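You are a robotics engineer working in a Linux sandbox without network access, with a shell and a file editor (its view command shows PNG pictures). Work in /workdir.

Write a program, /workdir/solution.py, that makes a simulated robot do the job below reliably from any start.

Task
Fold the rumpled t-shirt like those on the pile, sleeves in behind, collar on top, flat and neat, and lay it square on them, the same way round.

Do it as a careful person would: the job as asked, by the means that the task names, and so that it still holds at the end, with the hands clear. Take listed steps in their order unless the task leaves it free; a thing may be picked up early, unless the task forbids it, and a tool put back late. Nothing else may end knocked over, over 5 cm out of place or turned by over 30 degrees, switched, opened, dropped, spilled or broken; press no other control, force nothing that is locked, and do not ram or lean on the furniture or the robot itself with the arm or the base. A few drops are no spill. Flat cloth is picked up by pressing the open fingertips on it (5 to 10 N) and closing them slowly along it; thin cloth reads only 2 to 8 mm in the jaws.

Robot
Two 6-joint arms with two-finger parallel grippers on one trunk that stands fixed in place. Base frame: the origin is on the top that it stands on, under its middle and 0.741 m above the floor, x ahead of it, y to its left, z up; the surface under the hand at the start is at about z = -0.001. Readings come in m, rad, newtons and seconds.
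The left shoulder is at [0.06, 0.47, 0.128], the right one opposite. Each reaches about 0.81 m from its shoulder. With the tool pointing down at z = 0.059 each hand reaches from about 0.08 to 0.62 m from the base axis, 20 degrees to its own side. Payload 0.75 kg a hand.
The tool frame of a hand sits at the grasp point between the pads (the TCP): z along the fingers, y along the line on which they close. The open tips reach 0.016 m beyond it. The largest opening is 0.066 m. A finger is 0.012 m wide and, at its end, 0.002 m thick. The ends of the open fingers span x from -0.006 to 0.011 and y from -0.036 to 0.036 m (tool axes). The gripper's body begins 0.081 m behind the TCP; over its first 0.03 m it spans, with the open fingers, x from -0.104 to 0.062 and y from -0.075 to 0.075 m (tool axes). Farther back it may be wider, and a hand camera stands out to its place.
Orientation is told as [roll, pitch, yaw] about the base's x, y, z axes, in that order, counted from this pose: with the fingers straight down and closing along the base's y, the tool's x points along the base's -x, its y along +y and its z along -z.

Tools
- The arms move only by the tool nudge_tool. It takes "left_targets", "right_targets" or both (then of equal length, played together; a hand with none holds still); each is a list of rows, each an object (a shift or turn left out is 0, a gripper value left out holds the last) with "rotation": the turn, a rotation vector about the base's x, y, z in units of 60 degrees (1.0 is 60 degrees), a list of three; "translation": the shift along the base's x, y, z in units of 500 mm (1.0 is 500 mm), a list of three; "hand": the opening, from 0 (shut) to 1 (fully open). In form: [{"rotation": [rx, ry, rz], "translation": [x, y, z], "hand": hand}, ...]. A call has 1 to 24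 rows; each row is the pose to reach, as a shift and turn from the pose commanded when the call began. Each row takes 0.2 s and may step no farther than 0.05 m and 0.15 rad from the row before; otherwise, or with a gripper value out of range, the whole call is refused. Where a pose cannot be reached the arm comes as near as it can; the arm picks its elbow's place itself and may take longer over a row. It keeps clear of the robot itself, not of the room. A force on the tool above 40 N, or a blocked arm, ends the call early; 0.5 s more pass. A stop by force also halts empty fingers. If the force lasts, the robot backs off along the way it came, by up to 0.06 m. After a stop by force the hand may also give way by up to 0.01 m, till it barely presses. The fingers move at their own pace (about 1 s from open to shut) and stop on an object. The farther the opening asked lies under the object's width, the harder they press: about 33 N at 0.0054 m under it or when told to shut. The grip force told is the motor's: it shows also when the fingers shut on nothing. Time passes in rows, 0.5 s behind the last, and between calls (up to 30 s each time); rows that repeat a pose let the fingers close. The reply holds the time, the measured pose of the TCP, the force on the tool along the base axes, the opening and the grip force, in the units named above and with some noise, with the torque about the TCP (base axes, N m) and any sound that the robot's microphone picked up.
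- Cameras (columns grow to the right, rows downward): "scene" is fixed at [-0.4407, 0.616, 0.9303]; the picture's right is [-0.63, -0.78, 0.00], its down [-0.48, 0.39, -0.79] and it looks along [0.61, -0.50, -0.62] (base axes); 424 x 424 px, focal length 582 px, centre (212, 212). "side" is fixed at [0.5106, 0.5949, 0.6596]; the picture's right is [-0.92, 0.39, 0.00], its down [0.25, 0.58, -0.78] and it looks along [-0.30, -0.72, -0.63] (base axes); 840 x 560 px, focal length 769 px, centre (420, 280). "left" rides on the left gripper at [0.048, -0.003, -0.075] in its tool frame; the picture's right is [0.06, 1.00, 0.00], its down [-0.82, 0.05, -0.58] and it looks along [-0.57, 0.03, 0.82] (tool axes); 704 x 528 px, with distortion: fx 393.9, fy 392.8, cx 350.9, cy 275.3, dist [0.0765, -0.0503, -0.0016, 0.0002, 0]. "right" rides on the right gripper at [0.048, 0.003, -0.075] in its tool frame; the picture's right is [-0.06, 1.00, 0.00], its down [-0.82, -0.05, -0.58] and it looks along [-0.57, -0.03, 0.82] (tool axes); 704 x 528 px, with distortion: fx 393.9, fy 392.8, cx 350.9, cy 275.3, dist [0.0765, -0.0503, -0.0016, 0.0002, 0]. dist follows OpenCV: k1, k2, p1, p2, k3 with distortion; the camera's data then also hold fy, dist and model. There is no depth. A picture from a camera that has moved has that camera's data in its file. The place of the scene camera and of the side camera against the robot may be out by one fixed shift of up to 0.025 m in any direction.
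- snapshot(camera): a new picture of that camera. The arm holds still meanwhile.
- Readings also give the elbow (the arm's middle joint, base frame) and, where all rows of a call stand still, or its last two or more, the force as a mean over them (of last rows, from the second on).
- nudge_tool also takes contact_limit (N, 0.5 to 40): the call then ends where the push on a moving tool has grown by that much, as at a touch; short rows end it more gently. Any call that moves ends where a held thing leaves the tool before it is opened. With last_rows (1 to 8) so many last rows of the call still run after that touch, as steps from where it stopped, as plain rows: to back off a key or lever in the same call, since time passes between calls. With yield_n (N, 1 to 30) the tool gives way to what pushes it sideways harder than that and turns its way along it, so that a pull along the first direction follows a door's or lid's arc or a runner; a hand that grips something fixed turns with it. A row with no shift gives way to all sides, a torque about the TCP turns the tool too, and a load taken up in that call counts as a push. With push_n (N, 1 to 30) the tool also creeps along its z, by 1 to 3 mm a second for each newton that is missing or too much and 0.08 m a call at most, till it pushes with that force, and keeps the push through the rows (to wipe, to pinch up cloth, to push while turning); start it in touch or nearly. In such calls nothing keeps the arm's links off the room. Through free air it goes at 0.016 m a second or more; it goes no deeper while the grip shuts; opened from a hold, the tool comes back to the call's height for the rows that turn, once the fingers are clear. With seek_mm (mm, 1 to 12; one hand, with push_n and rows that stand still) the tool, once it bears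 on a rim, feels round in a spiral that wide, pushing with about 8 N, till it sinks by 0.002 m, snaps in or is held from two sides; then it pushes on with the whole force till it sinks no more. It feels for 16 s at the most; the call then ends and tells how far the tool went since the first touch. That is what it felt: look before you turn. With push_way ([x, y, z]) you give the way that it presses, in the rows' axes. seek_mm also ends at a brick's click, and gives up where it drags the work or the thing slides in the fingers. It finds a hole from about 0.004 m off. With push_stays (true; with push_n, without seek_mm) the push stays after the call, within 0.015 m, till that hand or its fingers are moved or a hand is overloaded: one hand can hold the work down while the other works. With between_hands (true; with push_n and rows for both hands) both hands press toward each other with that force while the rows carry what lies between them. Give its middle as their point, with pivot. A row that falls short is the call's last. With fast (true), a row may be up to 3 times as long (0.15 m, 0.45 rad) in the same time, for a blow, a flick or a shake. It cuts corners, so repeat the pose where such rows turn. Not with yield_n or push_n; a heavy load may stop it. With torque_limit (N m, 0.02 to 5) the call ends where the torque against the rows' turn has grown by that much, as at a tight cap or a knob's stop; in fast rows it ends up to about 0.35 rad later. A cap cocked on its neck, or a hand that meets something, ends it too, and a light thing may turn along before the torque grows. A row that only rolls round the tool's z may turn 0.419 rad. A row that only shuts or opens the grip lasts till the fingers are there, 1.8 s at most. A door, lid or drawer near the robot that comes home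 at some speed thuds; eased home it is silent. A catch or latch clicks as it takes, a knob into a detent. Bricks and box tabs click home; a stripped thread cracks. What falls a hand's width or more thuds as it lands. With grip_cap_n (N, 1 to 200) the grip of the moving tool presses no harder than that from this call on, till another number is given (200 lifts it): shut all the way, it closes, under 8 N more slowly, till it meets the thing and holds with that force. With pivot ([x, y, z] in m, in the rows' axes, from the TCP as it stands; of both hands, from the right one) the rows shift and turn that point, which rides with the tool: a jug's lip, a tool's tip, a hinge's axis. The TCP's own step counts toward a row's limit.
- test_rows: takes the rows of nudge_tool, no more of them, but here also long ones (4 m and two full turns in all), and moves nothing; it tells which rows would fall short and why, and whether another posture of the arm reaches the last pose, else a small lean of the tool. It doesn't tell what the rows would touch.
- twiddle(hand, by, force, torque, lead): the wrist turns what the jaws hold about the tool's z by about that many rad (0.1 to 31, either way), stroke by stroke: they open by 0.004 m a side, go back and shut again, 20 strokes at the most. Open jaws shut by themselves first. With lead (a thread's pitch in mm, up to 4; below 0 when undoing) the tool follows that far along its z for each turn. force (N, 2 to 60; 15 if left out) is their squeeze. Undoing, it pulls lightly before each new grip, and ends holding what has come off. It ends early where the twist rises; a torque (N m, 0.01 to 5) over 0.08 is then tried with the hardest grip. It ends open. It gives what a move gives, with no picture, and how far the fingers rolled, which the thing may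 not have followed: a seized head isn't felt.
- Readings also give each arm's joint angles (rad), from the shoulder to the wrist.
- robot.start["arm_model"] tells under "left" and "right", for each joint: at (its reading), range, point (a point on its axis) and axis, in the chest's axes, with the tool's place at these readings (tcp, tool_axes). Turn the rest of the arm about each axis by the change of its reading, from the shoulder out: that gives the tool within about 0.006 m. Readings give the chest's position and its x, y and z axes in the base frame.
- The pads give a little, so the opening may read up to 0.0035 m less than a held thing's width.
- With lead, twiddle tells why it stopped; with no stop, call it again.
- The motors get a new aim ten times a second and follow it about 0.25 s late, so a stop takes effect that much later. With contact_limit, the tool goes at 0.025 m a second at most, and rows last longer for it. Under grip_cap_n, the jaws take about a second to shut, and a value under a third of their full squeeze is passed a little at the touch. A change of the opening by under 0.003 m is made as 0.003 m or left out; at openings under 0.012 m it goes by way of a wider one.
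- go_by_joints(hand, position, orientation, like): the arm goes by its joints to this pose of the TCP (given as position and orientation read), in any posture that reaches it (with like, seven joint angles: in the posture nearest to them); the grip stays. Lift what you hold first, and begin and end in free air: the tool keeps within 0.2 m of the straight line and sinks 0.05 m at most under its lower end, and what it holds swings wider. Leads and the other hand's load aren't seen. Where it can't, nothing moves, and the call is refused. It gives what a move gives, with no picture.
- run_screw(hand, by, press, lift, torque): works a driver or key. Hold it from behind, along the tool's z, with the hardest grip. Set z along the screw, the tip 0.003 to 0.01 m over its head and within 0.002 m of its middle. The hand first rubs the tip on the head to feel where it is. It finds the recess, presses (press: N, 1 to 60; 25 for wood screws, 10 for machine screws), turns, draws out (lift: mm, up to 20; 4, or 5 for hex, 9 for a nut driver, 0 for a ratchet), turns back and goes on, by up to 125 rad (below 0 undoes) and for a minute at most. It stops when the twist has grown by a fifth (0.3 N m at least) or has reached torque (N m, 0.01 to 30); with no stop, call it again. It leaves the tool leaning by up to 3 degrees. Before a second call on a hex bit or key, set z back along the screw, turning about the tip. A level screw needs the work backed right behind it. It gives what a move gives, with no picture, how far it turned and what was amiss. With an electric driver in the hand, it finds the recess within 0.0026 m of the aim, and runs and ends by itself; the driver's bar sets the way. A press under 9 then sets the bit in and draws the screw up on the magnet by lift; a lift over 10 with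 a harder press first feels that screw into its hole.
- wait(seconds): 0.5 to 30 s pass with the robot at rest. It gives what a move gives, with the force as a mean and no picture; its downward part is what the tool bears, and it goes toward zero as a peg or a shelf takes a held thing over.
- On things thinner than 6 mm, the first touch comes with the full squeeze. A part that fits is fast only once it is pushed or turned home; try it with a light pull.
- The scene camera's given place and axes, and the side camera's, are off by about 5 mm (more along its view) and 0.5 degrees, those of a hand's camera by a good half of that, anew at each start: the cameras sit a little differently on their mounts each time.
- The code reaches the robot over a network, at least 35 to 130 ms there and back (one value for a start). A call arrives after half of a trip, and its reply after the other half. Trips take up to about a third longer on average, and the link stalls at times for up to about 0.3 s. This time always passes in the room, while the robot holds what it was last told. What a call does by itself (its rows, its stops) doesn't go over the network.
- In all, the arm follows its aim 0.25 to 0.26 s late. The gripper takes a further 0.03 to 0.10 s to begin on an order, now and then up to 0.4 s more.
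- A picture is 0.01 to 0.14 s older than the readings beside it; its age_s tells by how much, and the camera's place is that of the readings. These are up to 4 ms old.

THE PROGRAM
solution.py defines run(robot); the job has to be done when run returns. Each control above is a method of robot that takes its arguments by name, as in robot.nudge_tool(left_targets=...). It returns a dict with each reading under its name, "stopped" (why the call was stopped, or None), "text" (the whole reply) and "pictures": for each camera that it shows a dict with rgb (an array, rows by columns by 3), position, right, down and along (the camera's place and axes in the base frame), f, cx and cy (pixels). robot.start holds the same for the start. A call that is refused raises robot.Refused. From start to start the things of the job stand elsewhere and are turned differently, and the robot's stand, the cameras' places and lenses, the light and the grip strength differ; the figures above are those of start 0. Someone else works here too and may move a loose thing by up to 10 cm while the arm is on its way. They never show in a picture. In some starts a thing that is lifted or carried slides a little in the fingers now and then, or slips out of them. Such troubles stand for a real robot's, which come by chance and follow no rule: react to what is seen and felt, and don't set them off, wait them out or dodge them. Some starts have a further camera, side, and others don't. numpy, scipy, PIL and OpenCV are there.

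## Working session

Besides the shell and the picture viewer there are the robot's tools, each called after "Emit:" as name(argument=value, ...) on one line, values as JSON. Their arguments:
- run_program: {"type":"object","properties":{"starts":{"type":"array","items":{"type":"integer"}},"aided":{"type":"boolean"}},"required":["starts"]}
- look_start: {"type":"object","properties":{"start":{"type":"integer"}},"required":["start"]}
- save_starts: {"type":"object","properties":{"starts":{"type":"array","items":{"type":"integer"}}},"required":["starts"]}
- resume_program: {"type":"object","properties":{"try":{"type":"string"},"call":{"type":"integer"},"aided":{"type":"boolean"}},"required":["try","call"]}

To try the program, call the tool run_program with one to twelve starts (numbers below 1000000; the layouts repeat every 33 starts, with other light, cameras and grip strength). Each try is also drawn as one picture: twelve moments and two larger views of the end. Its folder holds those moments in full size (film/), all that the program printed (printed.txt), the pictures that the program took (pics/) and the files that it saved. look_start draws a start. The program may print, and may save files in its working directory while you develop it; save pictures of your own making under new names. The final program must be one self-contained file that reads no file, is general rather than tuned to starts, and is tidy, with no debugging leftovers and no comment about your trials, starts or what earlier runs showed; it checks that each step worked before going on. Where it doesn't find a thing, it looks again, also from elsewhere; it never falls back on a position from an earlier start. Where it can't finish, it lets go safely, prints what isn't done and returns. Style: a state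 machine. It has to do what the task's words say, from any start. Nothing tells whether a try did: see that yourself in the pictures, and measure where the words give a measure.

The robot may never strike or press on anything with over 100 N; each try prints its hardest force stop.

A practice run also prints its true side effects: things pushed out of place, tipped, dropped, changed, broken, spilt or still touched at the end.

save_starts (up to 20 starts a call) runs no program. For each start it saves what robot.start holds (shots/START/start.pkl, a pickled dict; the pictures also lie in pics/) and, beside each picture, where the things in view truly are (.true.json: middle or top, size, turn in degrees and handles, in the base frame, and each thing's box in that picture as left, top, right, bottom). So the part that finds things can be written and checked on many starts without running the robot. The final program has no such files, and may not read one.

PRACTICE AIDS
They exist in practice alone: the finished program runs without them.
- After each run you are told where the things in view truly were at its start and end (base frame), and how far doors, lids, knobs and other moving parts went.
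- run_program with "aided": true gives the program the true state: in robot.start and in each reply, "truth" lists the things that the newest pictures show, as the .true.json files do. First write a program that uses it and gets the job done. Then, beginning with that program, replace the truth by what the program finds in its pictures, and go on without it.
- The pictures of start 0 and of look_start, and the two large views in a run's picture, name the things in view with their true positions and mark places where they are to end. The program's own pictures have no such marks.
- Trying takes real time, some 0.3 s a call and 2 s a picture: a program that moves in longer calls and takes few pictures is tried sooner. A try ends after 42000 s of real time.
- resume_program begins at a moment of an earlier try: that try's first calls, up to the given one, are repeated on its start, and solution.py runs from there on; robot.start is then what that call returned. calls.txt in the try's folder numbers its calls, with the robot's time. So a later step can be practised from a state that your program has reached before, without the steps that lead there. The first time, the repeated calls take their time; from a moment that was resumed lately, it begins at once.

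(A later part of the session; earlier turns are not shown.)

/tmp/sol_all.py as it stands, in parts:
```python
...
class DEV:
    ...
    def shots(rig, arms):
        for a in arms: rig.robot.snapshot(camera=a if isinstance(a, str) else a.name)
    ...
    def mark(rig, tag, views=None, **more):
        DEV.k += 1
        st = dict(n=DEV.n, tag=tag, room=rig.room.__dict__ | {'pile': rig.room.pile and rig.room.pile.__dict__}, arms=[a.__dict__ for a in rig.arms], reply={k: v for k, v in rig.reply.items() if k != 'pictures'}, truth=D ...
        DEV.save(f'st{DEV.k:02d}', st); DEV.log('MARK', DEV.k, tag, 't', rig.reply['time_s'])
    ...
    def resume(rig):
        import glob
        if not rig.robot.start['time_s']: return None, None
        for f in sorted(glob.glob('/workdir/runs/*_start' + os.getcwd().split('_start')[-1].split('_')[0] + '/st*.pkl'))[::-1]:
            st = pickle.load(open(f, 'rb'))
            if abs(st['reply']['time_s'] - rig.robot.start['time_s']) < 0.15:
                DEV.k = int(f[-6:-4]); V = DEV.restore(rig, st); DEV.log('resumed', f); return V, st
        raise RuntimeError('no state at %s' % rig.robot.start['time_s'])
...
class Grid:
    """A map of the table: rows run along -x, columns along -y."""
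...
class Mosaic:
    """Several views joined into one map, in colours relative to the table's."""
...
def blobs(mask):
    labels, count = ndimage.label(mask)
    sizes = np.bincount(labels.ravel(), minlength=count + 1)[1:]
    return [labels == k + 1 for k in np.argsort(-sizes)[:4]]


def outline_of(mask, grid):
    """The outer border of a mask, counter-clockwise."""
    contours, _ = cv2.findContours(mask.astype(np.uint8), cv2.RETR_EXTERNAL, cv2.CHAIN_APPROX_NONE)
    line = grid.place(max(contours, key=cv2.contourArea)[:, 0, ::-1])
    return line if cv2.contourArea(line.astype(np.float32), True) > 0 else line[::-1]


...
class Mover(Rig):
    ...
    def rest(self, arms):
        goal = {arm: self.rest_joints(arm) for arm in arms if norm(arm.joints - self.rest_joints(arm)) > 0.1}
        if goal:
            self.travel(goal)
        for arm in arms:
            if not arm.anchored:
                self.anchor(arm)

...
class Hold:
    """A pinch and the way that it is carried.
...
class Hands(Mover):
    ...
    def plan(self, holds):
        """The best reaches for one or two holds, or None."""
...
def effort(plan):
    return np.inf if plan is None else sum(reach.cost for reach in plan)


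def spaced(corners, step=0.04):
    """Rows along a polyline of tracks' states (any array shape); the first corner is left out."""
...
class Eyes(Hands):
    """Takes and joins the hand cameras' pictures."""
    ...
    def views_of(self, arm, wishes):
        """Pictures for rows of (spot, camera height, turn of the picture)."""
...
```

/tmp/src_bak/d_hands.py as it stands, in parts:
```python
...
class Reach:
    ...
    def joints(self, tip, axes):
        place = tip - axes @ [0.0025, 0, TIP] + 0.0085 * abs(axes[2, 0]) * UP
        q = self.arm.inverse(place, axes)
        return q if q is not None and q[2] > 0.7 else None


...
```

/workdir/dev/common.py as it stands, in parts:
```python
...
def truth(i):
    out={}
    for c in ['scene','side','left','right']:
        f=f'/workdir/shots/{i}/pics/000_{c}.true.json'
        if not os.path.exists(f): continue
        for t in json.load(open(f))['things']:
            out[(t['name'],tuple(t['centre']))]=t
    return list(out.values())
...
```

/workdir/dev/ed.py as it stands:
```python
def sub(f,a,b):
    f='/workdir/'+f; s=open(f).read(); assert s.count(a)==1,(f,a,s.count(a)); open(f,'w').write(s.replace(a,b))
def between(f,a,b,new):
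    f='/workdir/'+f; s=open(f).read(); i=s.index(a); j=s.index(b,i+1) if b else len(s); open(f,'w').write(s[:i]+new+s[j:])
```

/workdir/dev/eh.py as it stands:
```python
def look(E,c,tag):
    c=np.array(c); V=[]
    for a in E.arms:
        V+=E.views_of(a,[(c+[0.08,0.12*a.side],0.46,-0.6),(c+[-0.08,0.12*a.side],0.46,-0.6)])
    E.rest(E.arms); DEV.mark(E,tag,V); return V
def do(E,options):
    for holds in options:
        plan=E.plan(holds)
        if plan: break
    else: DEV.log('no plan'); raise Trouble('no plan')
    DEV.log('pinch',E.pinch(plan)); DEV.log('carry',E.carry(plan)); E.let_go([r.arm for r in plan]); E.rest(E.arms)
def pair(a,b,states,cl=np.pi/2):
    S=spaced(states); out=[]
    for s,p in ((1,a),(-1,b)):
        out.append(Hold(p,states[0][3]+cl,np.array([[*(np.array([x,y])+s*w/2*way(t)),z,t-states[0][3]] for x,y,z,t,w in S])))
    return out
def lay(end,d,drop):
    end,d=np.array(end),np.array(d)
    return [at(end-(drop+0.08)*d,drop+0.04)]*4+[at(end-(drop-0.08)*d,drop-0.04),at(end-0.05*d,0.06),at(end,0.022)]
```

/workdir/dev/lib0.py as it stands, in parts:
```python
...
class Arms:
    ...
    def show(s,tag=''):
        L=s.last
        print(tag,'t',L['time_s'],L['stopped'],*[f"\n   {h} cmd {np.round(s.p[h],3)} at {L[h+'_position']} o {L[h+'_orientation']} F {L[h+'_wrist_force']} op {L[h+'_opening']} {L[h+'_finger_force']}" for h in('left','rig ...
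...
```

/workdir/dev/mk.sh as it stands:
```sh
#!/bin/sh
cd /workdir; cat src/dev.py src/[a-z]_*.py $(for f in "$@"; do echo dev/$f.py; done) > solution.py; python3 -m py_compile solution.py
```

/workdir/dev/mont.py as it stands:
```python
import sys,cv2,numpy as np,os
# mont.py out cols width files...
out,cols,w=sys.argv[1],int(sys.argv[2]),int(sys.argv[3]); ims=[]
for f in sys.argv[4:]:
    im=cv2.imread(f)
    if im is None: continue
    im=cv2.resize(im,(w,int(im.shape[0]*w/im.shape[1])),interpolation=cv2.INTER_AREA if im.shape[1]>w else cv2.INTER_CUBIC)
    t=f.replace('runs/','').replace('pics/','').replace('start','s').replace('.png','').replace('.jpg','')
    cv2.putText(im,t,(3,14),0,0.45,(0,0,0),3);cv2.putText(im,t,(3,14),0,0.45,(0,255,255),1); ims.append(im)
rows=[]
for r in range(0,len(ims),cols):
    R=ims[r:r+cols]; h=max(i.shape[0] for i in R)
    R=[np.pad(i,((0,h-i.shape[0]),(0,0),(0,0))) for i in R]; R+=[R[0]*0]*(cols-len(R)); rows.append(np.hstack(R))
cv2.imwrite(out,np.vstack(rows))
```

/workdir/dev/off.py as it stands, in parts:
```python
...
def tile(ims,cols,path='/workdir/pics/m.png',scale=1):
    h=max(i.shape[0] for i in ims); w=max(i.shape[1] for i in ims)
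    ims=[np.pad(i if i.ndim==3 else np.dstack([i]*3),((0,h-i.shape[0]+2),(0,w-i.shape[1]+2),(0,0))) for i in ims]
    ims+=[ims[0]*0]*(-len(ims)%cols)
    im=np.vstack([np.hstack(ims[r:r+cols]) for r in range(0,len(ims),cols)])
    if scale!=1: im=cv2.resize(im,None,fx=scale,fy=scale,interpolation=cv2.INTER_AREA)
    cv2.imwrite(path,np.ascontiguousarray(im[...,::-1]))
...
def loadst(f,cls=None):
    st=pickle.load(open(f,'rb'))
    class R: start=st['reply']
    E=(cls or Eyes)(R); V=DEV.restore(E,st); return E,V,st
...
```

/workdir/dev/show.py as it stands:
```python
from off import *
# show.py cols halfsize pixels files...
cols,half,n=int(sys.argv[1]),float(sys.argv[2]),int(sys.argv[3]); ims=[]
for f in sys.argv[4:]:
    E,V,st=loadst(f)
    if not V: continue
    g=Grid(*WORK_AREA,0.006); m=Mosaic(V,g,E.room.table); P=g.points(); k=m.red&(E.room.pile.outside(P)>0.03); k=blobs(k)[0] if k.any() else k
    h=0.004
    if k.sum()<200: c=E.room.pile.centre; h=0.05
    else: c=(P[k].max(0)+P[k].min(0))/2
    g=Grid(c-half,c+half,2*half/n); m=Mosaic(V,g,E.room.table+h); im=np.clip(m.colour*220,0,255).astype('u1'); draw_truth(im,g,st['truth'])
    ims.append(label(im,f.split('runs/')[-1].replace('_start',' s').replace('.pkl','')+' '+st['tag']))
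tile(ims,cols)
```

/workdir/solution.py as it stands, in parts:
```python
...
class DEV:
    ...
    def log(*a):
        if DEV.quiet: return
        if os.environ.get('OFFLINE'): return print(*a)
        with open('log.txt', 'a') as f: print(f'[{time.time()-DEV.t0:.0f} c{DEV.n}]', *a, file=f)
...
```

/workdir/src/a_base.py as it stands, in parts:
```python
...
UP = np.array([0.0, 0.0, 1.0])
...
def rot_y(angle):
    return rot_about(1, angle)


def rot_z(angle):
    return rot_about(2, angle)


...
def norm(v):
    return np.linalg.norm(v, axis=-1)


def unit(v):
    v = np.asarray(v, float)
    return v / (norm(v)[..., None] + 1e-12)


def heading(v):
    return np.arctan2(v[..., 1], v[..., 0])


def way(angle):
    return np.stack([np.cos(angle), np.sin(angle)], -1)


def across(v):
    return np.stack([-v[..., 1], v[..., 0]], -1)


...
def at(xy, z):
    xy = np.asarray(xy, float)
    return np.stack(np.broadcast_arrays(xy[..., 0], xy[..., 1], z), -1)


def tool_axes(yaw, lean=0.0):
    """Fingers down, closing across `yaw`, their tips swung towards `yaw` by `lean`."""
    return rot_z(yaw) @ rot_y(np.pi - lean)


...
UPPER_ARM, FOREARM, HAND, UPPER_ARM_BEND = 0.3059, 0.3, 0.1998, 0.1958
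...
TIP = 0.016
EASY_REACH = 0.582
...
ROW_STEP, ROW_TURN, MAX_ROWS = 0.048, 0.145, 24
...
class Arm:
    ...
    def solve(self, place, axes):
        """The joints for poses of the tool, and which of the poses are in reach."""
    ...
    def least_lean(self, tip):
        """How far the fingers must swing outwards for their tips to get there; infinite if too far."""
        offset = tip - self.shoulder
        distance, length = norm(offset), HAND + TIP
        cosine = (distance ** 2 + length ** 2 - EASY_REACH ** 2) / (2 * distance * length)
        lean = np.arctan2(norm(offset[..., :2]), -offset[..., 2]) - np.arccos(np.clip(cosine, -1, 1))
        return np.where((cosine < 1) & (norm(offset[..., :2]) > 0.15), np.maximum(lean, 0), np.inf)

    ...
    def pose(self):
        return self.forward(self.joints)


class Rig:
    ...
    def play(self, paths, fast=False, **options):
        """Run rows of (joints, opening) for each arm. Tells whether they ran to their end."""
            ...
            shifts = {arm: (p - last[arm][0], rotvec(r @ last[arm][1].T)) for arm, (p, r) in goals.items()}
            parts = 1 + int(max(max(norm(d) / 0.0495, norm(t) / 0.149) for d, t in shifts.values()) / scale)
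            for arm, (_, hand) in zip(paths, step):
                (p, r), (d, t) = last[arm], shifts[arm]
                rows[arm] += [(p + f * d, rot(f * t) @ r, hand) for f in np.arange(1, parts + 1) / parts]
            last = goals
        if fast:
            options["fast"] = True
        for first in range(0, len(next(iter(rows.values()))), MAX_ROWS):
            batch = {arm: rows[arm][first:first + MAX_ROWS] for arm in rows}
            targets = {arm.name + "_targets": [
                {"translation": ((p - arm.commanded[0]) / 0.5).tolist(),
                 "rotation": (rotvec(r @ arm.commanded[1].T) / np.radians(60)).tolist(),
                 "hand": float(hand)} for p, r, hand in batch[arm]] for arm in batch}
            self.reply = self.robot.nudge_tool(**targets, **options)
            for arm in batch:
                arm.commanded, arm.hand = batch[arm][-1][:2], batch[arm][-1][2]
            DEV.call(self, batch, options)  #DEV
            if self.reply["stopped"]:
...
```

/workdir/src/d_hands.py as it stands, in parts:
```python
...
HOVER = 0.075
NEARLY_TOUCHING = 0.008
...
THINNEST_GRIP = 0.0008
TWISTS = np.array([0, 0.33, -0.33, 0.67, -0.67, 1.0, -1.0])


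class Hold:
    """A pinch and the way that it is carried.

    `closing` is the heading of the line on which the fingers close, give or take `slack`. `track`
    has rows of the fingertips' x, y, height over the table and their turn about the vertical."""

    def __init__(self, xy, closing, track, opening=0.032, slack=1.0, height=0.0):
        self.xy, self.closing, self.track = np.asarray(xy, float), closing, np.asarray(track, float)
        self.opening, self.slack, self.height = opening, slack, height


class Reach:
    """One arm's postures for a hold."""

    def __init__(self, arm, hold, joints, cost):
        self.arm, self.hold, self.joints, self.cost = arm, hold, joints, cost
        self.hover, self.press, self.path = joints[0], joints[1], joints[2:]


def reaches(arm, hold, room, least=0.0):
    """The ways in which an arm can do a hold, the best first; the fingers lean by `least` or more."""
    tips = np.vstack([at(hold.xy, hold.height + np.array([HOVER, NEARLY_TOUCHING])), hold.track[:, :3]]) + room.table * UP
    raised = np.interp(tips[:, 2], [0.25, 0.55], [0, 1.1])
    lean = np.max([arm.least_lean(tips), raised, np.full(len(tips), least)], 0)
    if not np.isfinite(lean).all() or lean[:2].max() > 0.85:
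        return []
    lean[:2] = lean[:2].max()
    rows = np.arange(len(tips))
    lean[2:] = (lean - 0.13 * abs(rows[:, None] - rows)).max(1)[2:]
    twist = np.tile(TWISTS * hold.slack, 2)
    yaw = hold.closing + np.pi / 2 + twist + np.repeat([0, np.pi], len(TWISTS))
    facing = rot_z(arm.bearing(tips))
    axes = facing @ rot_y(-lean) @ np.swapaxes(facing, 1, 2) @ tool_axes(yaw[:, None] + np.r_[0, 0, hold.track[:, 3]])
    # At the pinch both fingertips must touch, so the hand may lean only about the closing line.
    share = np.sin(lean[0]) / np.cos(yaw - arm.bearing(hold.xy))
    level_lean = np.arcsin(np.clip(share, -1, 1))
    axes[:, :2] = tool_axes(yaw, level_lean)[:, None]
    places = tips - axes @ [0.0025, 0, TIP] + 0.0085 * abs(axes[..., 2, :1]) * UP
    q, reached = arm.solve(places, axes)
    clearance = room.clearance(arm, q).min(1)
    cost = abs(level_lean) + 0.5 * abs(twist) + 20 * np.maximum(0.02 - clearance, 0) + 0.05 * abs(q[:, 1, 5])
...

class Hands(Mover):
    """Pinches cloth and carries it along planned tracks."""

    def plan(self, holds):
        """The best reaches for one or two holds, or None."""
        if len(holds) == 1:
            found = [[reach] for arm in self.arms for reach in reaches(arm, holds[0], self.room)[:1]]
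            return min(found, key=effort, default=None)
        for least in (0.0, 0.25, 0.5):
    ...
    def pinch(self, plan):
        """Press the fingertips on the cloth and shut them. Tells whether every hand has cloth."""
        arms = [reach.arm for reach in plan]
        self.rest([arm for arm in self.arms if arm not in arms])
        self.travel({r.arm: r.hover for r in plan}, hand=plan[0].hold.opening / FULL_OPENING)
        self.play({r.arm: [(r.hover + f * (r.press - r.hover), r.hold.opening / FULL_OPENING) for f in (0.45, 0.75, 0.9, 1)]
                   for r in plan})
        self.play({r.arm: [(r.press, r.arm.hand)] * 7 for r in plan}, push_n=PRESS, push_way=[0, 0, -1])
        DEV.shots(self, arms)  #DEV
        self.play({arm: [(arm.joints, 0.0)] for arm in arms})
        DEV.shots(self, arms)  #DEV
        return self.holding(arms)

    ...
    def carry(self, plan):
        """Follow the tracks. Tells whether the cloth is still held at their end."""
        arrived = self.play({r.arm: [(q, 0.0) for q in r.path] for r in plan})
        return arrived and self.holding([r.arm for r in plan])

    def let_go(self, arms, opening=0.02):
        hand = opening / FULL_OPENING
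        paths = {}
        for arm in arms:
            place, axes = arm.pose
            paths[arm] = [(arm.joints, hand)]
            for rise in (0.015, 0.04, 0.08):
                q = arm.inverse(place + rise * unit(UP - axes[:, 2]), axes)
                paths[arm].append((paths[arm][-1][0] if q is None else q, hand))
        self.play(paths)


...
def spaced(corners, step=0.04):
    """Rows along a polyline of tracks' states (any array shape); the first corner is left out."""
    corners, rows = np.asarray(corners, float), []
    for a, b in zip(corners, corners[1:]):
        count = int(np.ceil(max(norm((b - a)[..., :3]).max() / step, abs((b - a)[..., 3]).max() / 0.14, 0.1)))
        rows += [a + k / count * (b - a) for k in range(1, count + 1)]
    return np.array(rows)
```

View /workdir/pics/m.png

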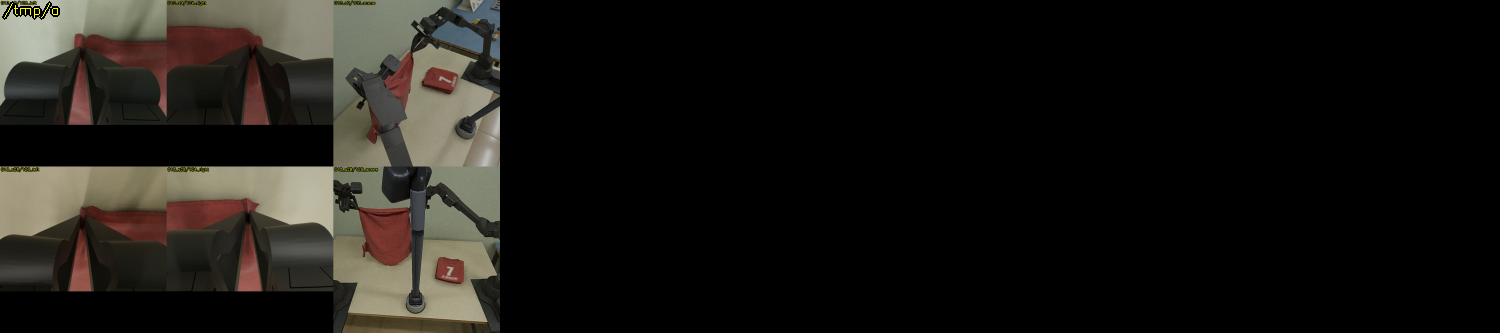

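```bash
cd /workdir/dev; cat >> eh.py <<'E'
def holds(routes,closings,step=0.03,**kw):
    R=np.array(routes,float); S=spaced(R.transpose(1,0,2),step)
    return [Hold(R[k,0,:2],c,S[:,k],**kw) for k,c in enumerate(closings)]
E
cat > e8.py <<'E'
def pull(E):
    K=np.array(DEV.truth['own_corners'])[:,:2]; N=np.array(DEV.truth['neck'][:2]); up=unit(N-K[:2].mean(0)); H=[]
    for k in K[2:]:
        s=np.sign((k-N)@across(up)); o=s*across(up); p=k-0.005*o; e=N-0.105*up+0.215*o
        H.append([[*p,0,0],[*(p+0.005*o),0.035,0],[*e,0.03,0],[*e,0.012,0]])
    return [holds(H,[heading(o)]*2,0.02,opening=0.03,slack=0.8)]
@DEV.guard
def run(robot):
    E=Eyes(robot); DEV.resume(E)
    do(E,pull(E)); look(E,[0.3,0.16],'pull')
E
./mk.sh eh e8; cat >> off.py <<'E'
def use(*names):
    for n in names: exec(open(f'/workdir/dev/{n}.py').read(),globals())
E
python3 -c "
from off import *
use('eh','e8'); from off import *
E,V,st=loadst(f'../runs/013_start28/st04.pkl'); print(effort(E.plan(pull(E)[0])))"
```

```text
0.08566742439504804
```

Emit:
resume_program(try="013_start28", call=115, aided=true)

```text
start 28: the program ran to its end; ended at 275 s after 23 calls; force stops 0; side effects: none; picture: runs/015_start28/film.png
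truly, at the start (base frame, m): red t-shirt middle [0.245, 0.22, 0.02], its own corners (two of the hem, then the upper outer ends) [[0.197, 0.192, 0.001], [0.248, 0.226, 0.0], [0.283, 0.161, -0.001], [0.19, 0.33, 0.0]], the middle of its top edge [0.287, 0.259, 0.0], 22% lying open; folded red t-shirt middle [0.246, -0.245, 0.029], turned -105.0 degrees; folded red t-shirt middle [0.256, -0.249, 0.008], turned -108.0 degrees
truly, at the end (base frame, m): red t-shirt middle [0.316, 0.145, 0.003], its own corners (two of the hem, then the upper outer ends) [[0.505, 0.314, 0.007], [0.486, 0.0, 0.009], [0.236, -0.077, 0.008], [0.216, 0.37, 0.006]], the middle of its top edge [0.115, 0.139, 0.0], 89% lying open; folded red t-shirt middle [0.246, -0.245, 0.029], turned -105.0 degrees; folded red t-shirt middle [0.256, -0.249, 0.008], turned -108.0 degrees
```

```bash
cd /workdir; R=runs/015_start28; cat $R/log.txt; cut -c1-260 $R/moves.txt | head -7; cd dev; python3 show.py 1 0.28 700 ../$R/st05.pkl; cd ..; python3 dev/mont.py pics/m2.png 4 350 $(ls $R/pics/*.png | head -4)
```

```text
[2 c115] resumed /workdir/runs/013_start28/st04.pkl
[42 c123] pinch True
[55 c124] carry True
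[80 c138] MARK 5 pull t 274.8
[4 c116] t 242.9 11 {} | l [0.241 0.348 0.089] err [ 1.  2. -0.] F [1.3, 0.1, 3.6] op 0.45 0.03 0.0 | r [ 0.275 -0.029  0.091] err [-5. -6. -8.] F [-5.0, -10.1, -0.2] op 0.45 0.0296 0.0
[9 c117] t 244.3 4 {} | l [0.241 0.347 0.022] err [ 0.  1. -0.] F [0.5, 0.5, 4.0] op 0.45 0.03 0.0 | r [ 0.276 -0.029  0.024] err [-2. -1. -4.] F [0.9, 2.3, 2.6] op 0.45 0.0296 0.0
[25 c118] t 246.3 7 {'push_n': 5, 'push_way': [0, 0, -1]} | l [0.241 0.347 0.022] err [ 0.  1. -3.] F [0.8, 1.0, 7.7] op 0.45 0.03 0.1 | r [ 0.276 -0.029  0.024] err [-1.  1. -6.] F [0.8, 1.2, 8.3] op 0.45 0.0293 0.0
[39 c121] t 247.8 1 {} | l [0.241 0.347 0.015] err [ 0. -0.  4.] F [0.7, 0.8, 6.8] op 0.00 0.002 32.7 | r [ 0.276 -0.029  0.014] err [-1.  2.  4.] F [0.7, 1.7, 8.6] op 0.00 0.0023 32.9
[55 c124] t 249.9 6 {} | l [0.207 0.362 0.026] err [0. 2. 3.] F [2.0, 1.1, 3.3] op 0.00 0.002 32.9 | r [ 0.232 -0.073  0.028] err [ 2. -1. -1.] F [2.1, 3.9, 2.2] op 0.00 0.0023 33.3
[65 c125] t 252.0 4 {} | l [0.208 0.362 0.106] err [-5.  3. -4.] F [0.7, 1.7, -3.1] op 0.30 0.0199 0.1 | r [ 0.232 -0.074  0.108] err [ -1.  -5. -15.] F [-0.8, -0.6, -4.7] op 0.30 0.0203 0.0
[66 c126] t 254.4 9 {} | l [0.267 0.383 0.241] err [-5.  1. -2.] F [-4.4, -0.2, -4.2] op 1.00 0.0659 0.1 | r [ 0.263 -0.378  0.24 ] err [3. 4. 0.] F [3.9, 3.3, 3.8] op 1.00 0.0659 0.0
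```

View /workdir/pics/m.png

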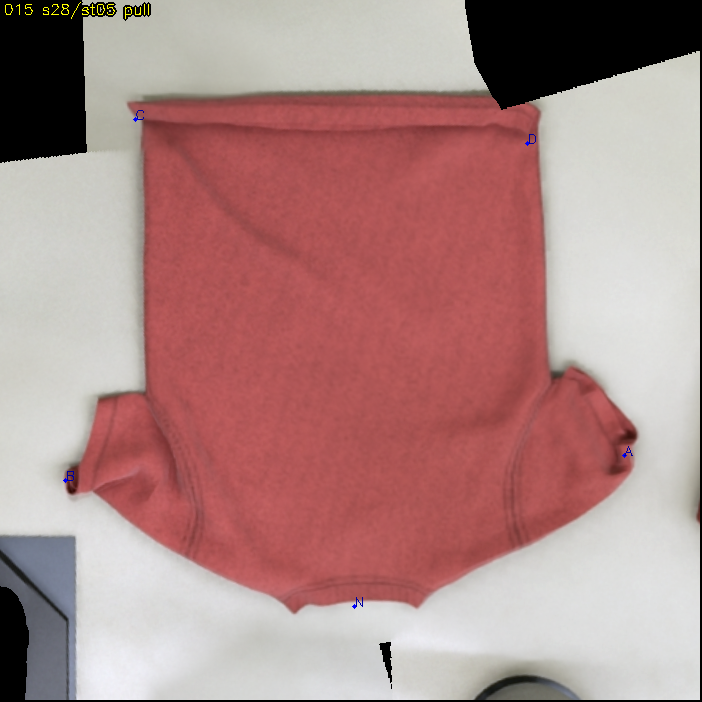

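View /workdir/pics/m2.png

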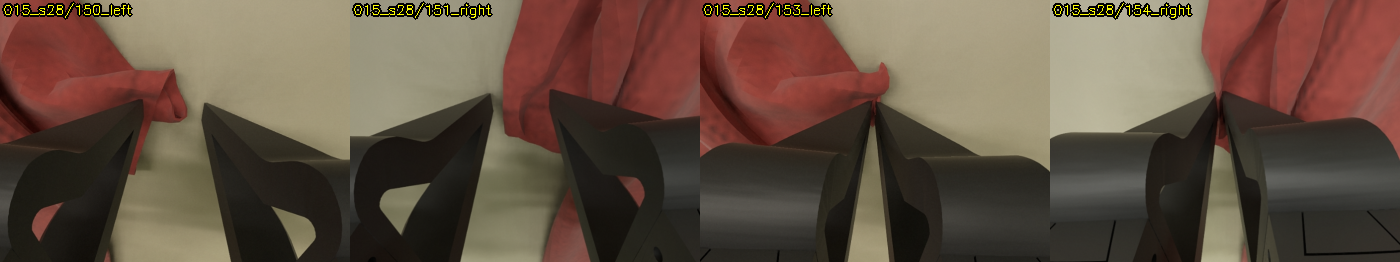

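```bash
cd /workdir/dev
cat > e8.py <<'E'
def arc(p,d,R,z=0.02):
    return [[*(p+f*R*d),max(h*R,z) if f else 0,0] for f,h in ((0,0),(0.28,0.45),(0.7,0.82),(1.2,0.85),(1.7,0.5),(1.95,0))]
N=np.array([0.115,0.139]); up=unit(N-[0.52,0.157]); O=N-0.425*up; L=-across(up)
P=lambda u,v: O+u*L+v*up
def f1(E): return [holds([arc(P(0.192,0.272),-L,0.192-0.015-0.092)],[heading(L)],0.025,opening=0.03,slack=0.5)]
def f2(E): return [holds([arc(P(-0.205,0.285),L,0.205-0.015-0.092),arc(P(-0.153,0.04),L,0.153-0.015-0.092)],[heading(L)]*2,0.025,opening=0.03,slack=0.8)]
@DEV.guard
def run(robot):
    E=Eyes(robot); DEV.resume(E)
    do(E,f2(E)); look(E,[0.3,0.16],'two')
    global O
    N2=np.array(DEV.truth['own_corners'][3][:2]); O=O+N2-[0.216,0.37]; DEV.log(N2)
    do(E,f1(E)); look(E,[0.3,0.16],'one')
E
./mk.sh eh e8
python3 -c "
from off import *
use('eh','e8'); from off import *
E,V,st=loadst(f'../runs/015_start28/st05.pkl'); print(L,effort(E.plan(f1(E)[0])),effort(E.plan(f2(E)[0])))"
```

```text
[-0.044  0.999] 0.03123078267317793 0.6991830763231206
```

Emit:
resume_program(try="015_start28", call=138, aided=true)

```text
start 28: the program ran to its end; ended at 354 s after 43 calls; force stops 0; side effects: none; picture: runs/016_start28/film.png
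truly, at the start (base frame, m): red t-shirt middle [0.245, 0.22, 0.02], its own corners (two of the hem, then the upper outer ends) [[0.197, 0.192, 0.001], [0.248, 0.226, 0.0], [0.283, 0.161, -0.001], [0.19, 0.33, 0.0]], the middle of its top edge [0.287, 0.259, 0.0], 22% lying open; folded red t-shirt middle [0.246, -0.245, 0.029], turned -105.0 degrees; folded red t-shirt middle [0.256, -0.249, 0.008], turned -108.0 degrees
truly, at the end (base frame, m): red t-shirt middle [0.321, 0.152, 0.007], its own corners (two of the hem, then the upper outer ends) [[0.533, 0.304, 0.015], [0.495, 0.097, 0.024], [0.256, 0.085, 0.025], [0.272, 0.231, 0.034]], the middle of its top edge [0.118, 0.138, 0.0], 63% lying open; folded red t-shirt middle [0.246, -0.245, 0.029], turned -105.0 degrees; folded red t-shirt middle [0.256, -0.249, 0.008], turned -108.0 degrees
```

```bash
cd /workdir; R=runs/016_start28; cat $R/log.txt; cd dev; python3 show.py 2 0.26 600 ../$R/st0[67].pkl
```

```text
[68 c138] resumed /workdir/runs/015_start28/st05.pkl
[129 c146] pinch True
[148 c147] carry True
[203 c161] MARK 6 two t 321.7
[203 c161] [0.222 0.373]
[222 c167] pinch True
[238 c168] carry True
[261 c181] MARK 7 one t 354.2
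```

View /workdir/pics/m.png

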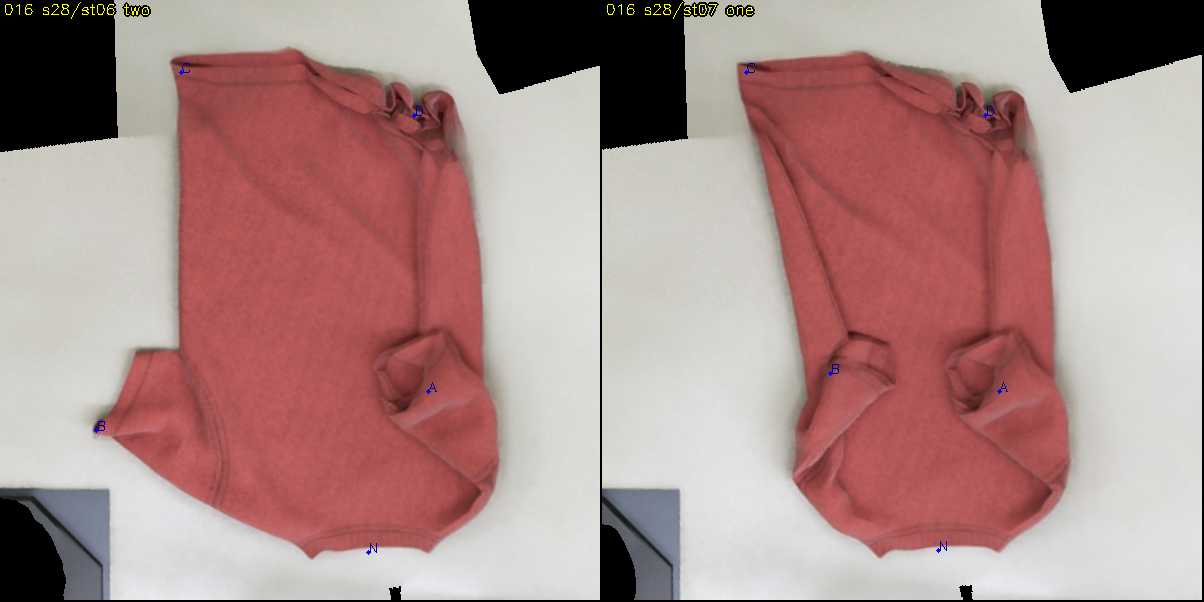

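```bash
cd /workdir/dev; python3 - <<'E'
from ed import *
between('src/d_hands.py','class Hold:','class Hands(Mover):','''class Hold:
    """A pinch and the way that it is carried.

    The fingers close along the heading `inward`, give or take `slack`. `track` has rows of the
    fingertips' x, y and height over the table, of their turn about the vertical, and of their
    tilt, which swings them towards `inward`. Its first row is the pinch."""

    def __init__(self, inward, track, opening=0.03, slack=1.0):
        self.inward, self.track, self.opening, self.slack = inward, np.asarray(track, float), opening, slack
        self.xy, self.tilt = self.track[0, :2], self.track[0, 4]


class Reach:
    """One arm's postures for a hold."""

    def __init__(self, arm, hold, joints, cost):
        self.arm, self.hold, self.joints, self.cost = arm, hold, joints, cost
        self.hover, self.press, self.path = joints[0], joints[1], joints[2:]


def reaches(arm, hold, room, least=0.0):
    """The ways in which an arm can do a hold, the best first; the fingers lean by `least` or more."""
    track = np.vstack([hold.track[:1], hold.track])
    track[:2, 2] += [HOVER, NEARLY_TOUCHING + hold.opening / 2 * np.sin(hold.tilt)]
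    tips, rows = track[:, :3] + room.table * UP, np.arange(len(track))
    if not np.isfinite(arm.least_lean(tips)).all():
        return []
    twist = np.tile(TWISTS * hold.slack, 2)
    inward = hold.inward + twist[:, None] + track[:, 3]
    plain = tool_axes(inward, track[:, 4]) @ rot_z(np.repeat([np.pi / 2, -np.pi / 2], len(TWISTS)))[:, None]
    # To reach farther the hand leans outwards; at the pinch only about the line of closing.
    bearing = np.tile(arm.bearing(tips), (len(twist), 1))
    bearing[:, :2] = (inward + np.pi / 2 * np.sign(np.sin(bearing - inward)))[:, :2]
    facing = rot_z(bearing)
    local = np.swapaxes(facing, -1, -2) @ plain
    wrists = (tips - arm.shoulder)[:, None] @ facing - (HAND + TIP) * np.einsum("lij,knj->knli", rot_y(-LEANS), local[..., 2])
    lean = LEANS[(norm(wrists) < EASY_REACH).argmax(-1)]
    lean = np.maximum(lean, np.interp(tips[:, 2], [0.25, 0.55], [least, 1.1]))
    lean[:, :2] = lean[:, :2].max(1, keepdims=True)
    lean[:, 2:] = (lean[:, None] - 0.13 * abs(rows[:, None] - rows)).max(-1)[:, 2:]
    axes = facing @ rot_y(-lean) @ local
    q, reached = arm.solve(tips - axes @ [0.0025, 0, TIP] + 0.0085 * abs(axes[..., 2, :1]) * UP, axes)
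    clearance = room.clearance(arm, q).min(1)
    cost = lean[:, 0] + 0.5 * abs(twist) + 20 * np.maximum(0.02 - clearance, 0) + 0.05 * abs(q[:, 1, 5])
    good = reached.all(1) & (lean[:, 0] < 0.86) & (clearance > 0) & (abs(np.diff(q, axis=1)).max((1, 2)) < 1.2)
    return [Reach(arm, hold, q[k], cost[k]) for k in np.argsort(cost) if good[k]]


''')
sub('src/d_hands.py','TWISTS = ','LEANS = np.arange(0, 2.0, 0.07)\nTWISTS = ')
sub('src/d_hands.py','abs((b - a)[..., 3]).max() / 0.14','norm((b - a)[..., 3:5]).max() / 0.14')
sub('src/d_hands.py','''    """Rows along a polyline of tracks' states (any array shape); the first corner is left out."""
    corners, rows = np.asarray(corners, float), []
''','''    """Rows along a polyline of tracks' states."""
    corners = np.asarray(corners, float)
    rows = [corners[0]]
''')
sub('src/d_hands.py',"""        DEV.shots(self, arms)  #DEV
        self.play({arm: [(arm.joints, 0.0)] for arm in arms})
""","""        if plan[0].hold.tilt > 0.5:
            self.play({r.arm: [(r.arm.solve(r.arm.pose[0] + at(s * way(r.hold.inward), 0), r.arm.pose[1])[0], r.arm.hand)
                               for s in (0.007, 0.014, 0.021, 0.028, 0.035)] for r in plan})
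        DEV.shots(self, arms)  #DEV
        self.play({arm: [(arm.joints, 0.0)] for arm in arms})
""")
sub('src/d_hands.py',"rise * unit(UP - axes[:, 2])","rise * unit(10 * rise * UP - axes[:, 2])")
between('dev/eh.py','def pair(','def lay(','''def pair(a,b,states,inw,**kw):
    S=spaced(states)
    return [Hold(c,[[*(np.array([x,y])+s*w/2*way(t)),z,t-S[0,3],tilt] for x,y,z,t,tilt,w in S],**kw) for s,c in zip((1,-1),inw)]
''')
sub('dev/eh.py','Hold(R[k,0,:2],c,S[:,k],**kw)','Hold(c,S[:,k],**kw)')
E
cat >> eh.py <<'E'
def edge(E,V,k,d,r=0.03,h=0.004):
    k=np.array(k[:2]); g=Grid(k-0.1,k+0.1,0.001); L=outline_of(blobs(Mosaic(V,g,E.room.table+h).red)[0],g); L=L[norm(L-k)<r]; return L[(L@d).argmax()]
E
cat > e8.py <<'E'
def s3(E,V):
    K=np.array(DEV.truth['own_corners'])[:,:2]; K=K[:2][np.argsort(-K[:2,1])]; o=unit(K[0]-K[1]); up=-across(o)
    a,b=edge(E,V,K[0],o-up),edge(E,V,K[1],-o-up); a=a-0.012*o+0.005*up; b=b+0.009*unit(o+up)
    m=(a+b)/2; w=norm(a-b); t=heading(a-b); W=w-0.005; X0,X,Y=0.1,0.535,0.17; T=np.pi/2
    for k in (0.6,0.4,0.2,0):
        yield pair(a,b,[[*m,0,t,0,w],[*(m+[0.08,0]),0.12,t,0,W],[0.33,Y,0.46,T,0,W],[X0,Y,0.46,T,0,W],[X0+0.07,Y,0.38,T,0,W],[X-0.05,Y,0.06,T,-k,W],[X,Y,0.015,T,-k,W]],[heading(up),heading(o+up)],slack=0.1)
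@DEV.guard
def run(robot):
    E=Eyes(robot); V,_=DEV.resume(E)
    do(E,s3(E,V)); V=look(E,[0.3,0.16],'hem')
    K=np.array(DEV.truth['own_corners'])[:,:2]; N=np.array(DEV.truth['neck'][:2]); up=unit(N-K[:2].mean(0)); H=[]; C=[]
    for k in K[2:]:
        s=np.sign((k-N)@across(up)); o=s*across(up); p=edge(E,V,N-0.12*up+0.2*o,o+0.3*up,0.07)-0.007*o; e=N-0.11*up+0.22*o
        H.append([[*p,0,0,0],[*(p+0.005*o),0.035,0,0.2],[*e,0.02,0,0.6],[*e,0.01,0,0.6]]); C.append(heading(-o))
    do(E,[holds(H,C,0.02,slack=0.8)]); look(E,[0.3,0.16],'pull')
E
sed -i 's/self.play({r.arm: \[(q, 0.0) for q in r.path\] for r in plan})/self.play({r.arm: [(q, 0.0) for q in r.path] for r in plan})/' ../src/d_hands.py
python3 - <<'E'
from ed import *
sub('src/a_base.py','''        for first in range(0, len(next(iter(rows.values()))), MAX_ROWS):
            batch = {arm: rows[arm][first:first + MAX_ROWS] for arm in rows}
''','''        for end in reversed(range(len(next(iter(rows.values()))), 0, -MAX_ROWS)):
            batch = {arm: rows[arm][max(end - MAX_ROWS, 0):end] for arm in rows}
''')
E
./mk.sh eh e8
python3 -c "
from off import *
use('eh','e8'); from off import *
E,V,st=loadst(f'../runs/011_start28/st03.pkl'); t=time.time(); print([effort(E.plan(h)) for h in s3(E,V)],time.time()-t)"
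```

```text
[np.float64(0.12185544929757361), np.float64(0.12185544929757361), np.float64(0.12185544929757361), np.float64(0.12185544929757361)] 0.10840463638305664
```

Emit:
resume_program(try="011_start28", call=93, aided=true)

```text
start 28: the program ran to its end; ended at 272 s after 47 calls; force stops 0; side effects: none; picture: runs/017_start28/film.png
truly, at the start (base frame, m): red t-shirt middle [0.245, 0.22, 0.02], its own corners (two of the hem, then the upper outer ends) [[0.197, 0.192, 0.001], [0.248, 0.226, 0.0], [0.283, 0.161, -0.001], [0.19, 0.33, 0.0]], the middle of its top edge [0.287, 0.259, 0.0], 22% lying open; folded red t-shirt middle [0.246, -0.245, 0.029], turned -105.0 degrees; folded red t-shirt middle [0.256, -0.249, 0.008], turned -108.0 degrees
truly, at the end (base frame, m): red t-shirt middle [0.326, 0.153, 0.002], its own corners (two of the hem, then the upper outer ends) [[0.535, 0.326, 0.006], [0.525, 0.034, 0.013], [0.243, -0.08, 0.008], [0.211, 0.377, 0.007]], the middle of its top edge [0.127, 0.14, 0.0], 98% lying open; folded red t-shirt middle [0.246, -0.245, 0.029], turned -105.0 degrees; folded red t-shirt middle [0.256, -0.249, 0.008], turned -108.0 degrees
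```

```bash
cd /workdir; cat > dev/last.sh <<'E'
#!/bin/bash
# last.sh cols half px : show the states of the newest run
cd /workdir; N=$(ls runs | tail -1 | cut -c1-3); cut -c1-200 runs/${N}_*/log.txt | grep -v 'pinch True\|carry True\|resumed' | tail -${4:-12}; cd dev; python3 show.py $1 $2 $3 ../runs/${N}_*/st*.pkl
E
chmod +x dev/last.sh; dev/last.sh 2 0.26 560
```

```text
[115 c117] MARK 4 hem t 237.7
[187 c140] MARK 5 pull t 272.1
```

View /workdir/pics/m.png

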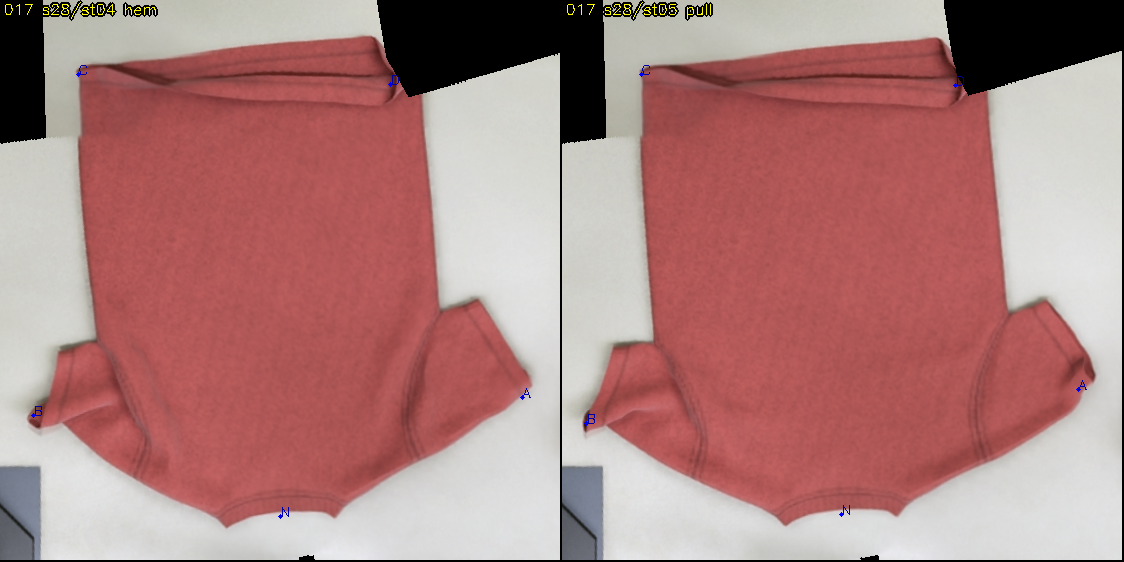

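```bash
cd /workdir/dev; python3 - <<'E'
from ed import *
sub('src/d_hands.py',"    tips, rows = track[:, :3]","    track[:2, :2] -= hold.slide * way(hold.inward)\n    tips, rows = track[:, :3]")
sub('src/d_hands.py',"opening=0.03, slack=1.0):","opening=0.03, slack=1.0, slide=0.0):")
sub('src/d_hands.py',"self.xy, self.tilt = self.track[0, :2], self.track[0, 4]","self.xy, self.tilt, self.slide = self.track[0, :2], self.track[0, 4], slide")
sub('src/d_hands.py',"if plan[0].hold.tilt > 0.5:","if plan[0].hold.slide:")
sub('src/d_hands.py',"for s in (0.007, 0.014, 0.021, 0.028, 0.035)]","for s in np.linspace(0.25, 1, 4) * r.hold.slide]")
E
cat >> eh.py <<'E'
def arc(p,d,R,t0=0,t1=-0.7,z=0.016):
    return [[*(p+f*R*d),max(h*R,z) if f else 0,0,t0+(t1-t0)*k] for f,h,k in ((0,0,0),(0.28,0.45,0.1),(0.7,0.82,0.3),(1.2,0.85,0.6),(1.7,0.5,0.9),(2,0,1))]
def peek(E,c,tag):
    a=E.arms[int(c[1]<0)]; V=E.views_of(a,[(np.array(c)+[x,0],0.4,-0.6) for x in (0.09,-0.09)]); E.rest(E.arms); DEV.mark(E,tag,V); return V
E
cat > e8.py <<'E'
N=np.array([0.127,0.14]); up=unit(N-[0.55,0.17]); O=N-0.425*up; L=-across(up)
P=lambda u,v: O+u*L+v*up
def f(E,V,u,v,scoop):
    o=np.sign(u)*L; e=edge(E,V,P(u,v),o,0.03 if v>0.2 else 0.015); p=e-(0.018 if scoop else 0.006)*o; R=(p-O)@o-0.09; DEV.log(e,R)
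    return [holds([arc(p,-o,R,0.65*scoop,t1)],[heading(-o)],0.025,slack=0.3,slide=0.016*scoop,opening=0.03-0.005*scoop) for t1 in (-0.65,-0.4,-0.2)]
J=[(-0.23,0.315,1),(0.23,0.315,0),(-0.16,0.05,0),(0.16,0.04,1)]
@DEV.guard
def run(robot):
    E=Eyes(robot); V,_=DEV.resume(E)
    for k,j in enumerate(J):
        do(E,f(E,V,*j))
        if k%2: V=look(E,[0.34,0.16],'f')
E
./mk.sh eh e8
python3 -c "
from off import *
use('eh','e8'); from off import *
E,V,st=loadst(f'../runs/017_start28/st04.pkl'); print([[effort(E.plan(h)) for h in f(E,V,*j)] for j in J])"
```

```text
[ 0.25  -0.093] 0.1327602064533507
[0.214 0.372] 0.12943699331711842
[0.509 0.008] 0.06279027264641773
[0.49  0.323] 0.04871746496000179
[[np.float64(0.05004773159186146), np.float64(0.05004773159186146), np.float64(0.05004773159186146)], [np.float64(0.03265065417933682), np.float64(0.03265065417933682), np.float64(0.03265065417933682)], [np.float64(0.6367461895260037), np.float64(0.6367461895260037), np.float64(0.6367461895260037)], [np.float64(0.01843891288915198), np.float64(0.01843891288915198), np.float64(0.01843891288915198)]]
```

Emit:
resume_program(try="017_start28", call=117, aided=true)

```text
start 28: the program ran to its end; ended at 292 s after 31 calls; force stops 0; side effects: none; picture: runs/018_start28/film.png
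truly, at the start (base frame, m): red t-shirt middle [0.245, 0.22, 0.02], its own corners (two of the hem, then the upper outer ends) [[0.197, 0.192, 0.001], [0.248, 0.226, 0.0], [0.283, 0.161, -0.001], [0.19, 0.33, 0.0]], the middle of its top edge [0.287, 0.259, 0.0], 22% lying open; folded red t-shirt middle [0.246, -0.245, 0.029], turned -105.0 degrees; folded red t-shirt middle [0.256, -0.249, 0.008], turned -108.0 degrees
truly, at the end (base frame, m): red t-shirt middle [0.328, 0.159, 0.006], its own corners (two of the hem, then the upper outer ends) [[0.544, 0.269, 0.009], [0.525, 0.073, 0.009], [0.233, 0.186, 0.009], [0.243, 0.121, 0.014]], the middle of its top edge [0.124, 0.14, 0.0], 59% lying open; folded red t-shirt middle [0.245, -0.238, 0.029], turned -104.0 degrees; folded red t-shirt middle [0.254, -0.243, 0.008], turned -107.0 degrees
CRASH
```

```bash
cd /workdir; dev/last.sh 2 0.26 560; R=runs/018_start28; python3 dev/mont.py pics/m2.png 4 350 $(ls $R/pics/*.png | sed -n '1,4p;9,12p')
```

```text
         ~^^^^^^^^^^^^^^^^
  File "solution.py", line 983, in run
    do(E,f(E,V,*j))
         ~^^^^^^^^
  File "solution.py", line 976, in f
    o=np.sign(u)*L; e=edge(E,V,P(u,v),o,0.03 if v>0.2 else 0.015); p=e-(0.018 if scoop else 0.006)*o; R=(p-O)@o-0.09; DEV.log(e,R)
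                      ~~~~^^^^^^^^^^^^^^^^^^^^^^^^^^^^^^^^^^^^^^^
  File "solution.py", line 968, in edge
    k=np.array(k[:2]); g=Grid(k-0.1,k+0.1,0.001); L=outline_of(blobs(Mosaic(V,g,E.room.table+h).red)[0],g); L=L[norm(L-k)<r]; return L[(L@d).argmax()]
                                                                                                                                       ~~~~~~~~~~~~^^
ValueError: attempt to get argmax of an empty sequence
```

View /workdir/pics/m.png

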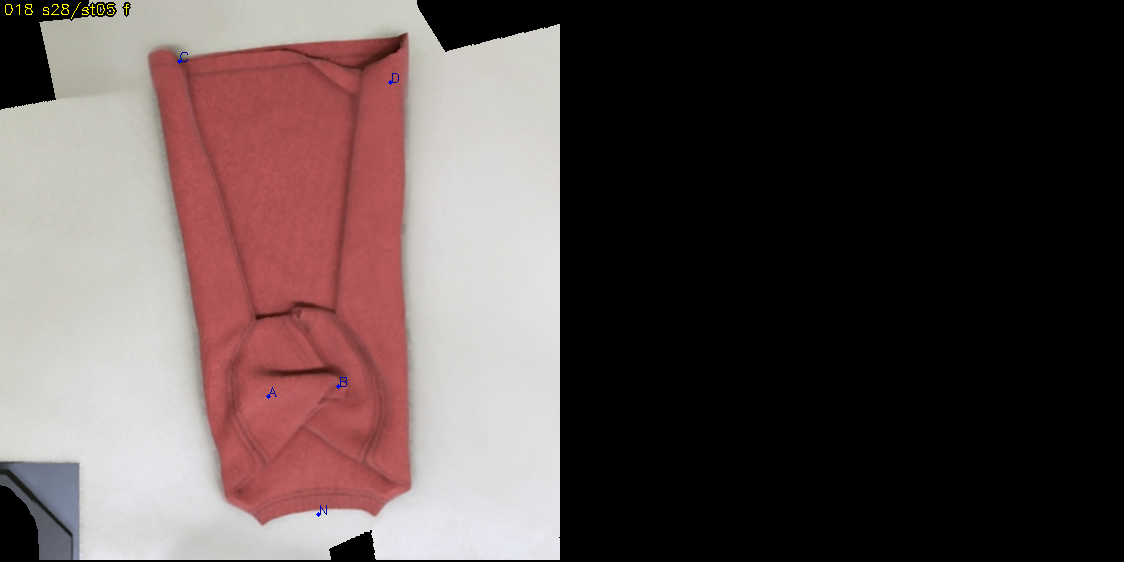

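View /workdir/pics/m2.png

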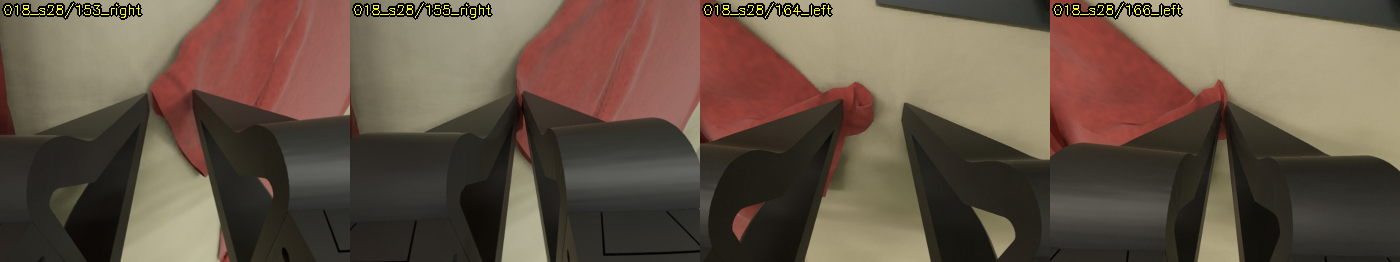

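```bash
cd /workdir/dev
cat > e8.py <<'E'
N=np.array([0.127,0.14]); up=unit(N-[0.55,0.17]); O=N-0.425*up; L=-across(up)
P=lambda u,v: O+u*L+v*up
def f(E,V,u,v,dl):
    o=np.sign(u)*L; e=edge(E,V,P(u,v),o,0.03); p=e-0.006*o; R=(p-O)@o-0.088; d=unit(-2*R*o+dl*up)
    return [holds([arc(p,d,R,0,t1)],[heading(-o)],0.025,slack=0.3) for t1 in (-0.65,-0.4,-0.2)]
J=[(-0.23,0.315,0.02),(0.23,0.315,0.035)]
@DEV.guard
def run(robot):
    E=Eyes(robot); V,_=DEV.resume(E)
    for k,j in enumerate(J):
        do(E,f(E,V,*j))
        if k%2: V=look(E,[0.34,0.16],'f')
E
./mk.sh eh e8
```

```text
(no output)
```

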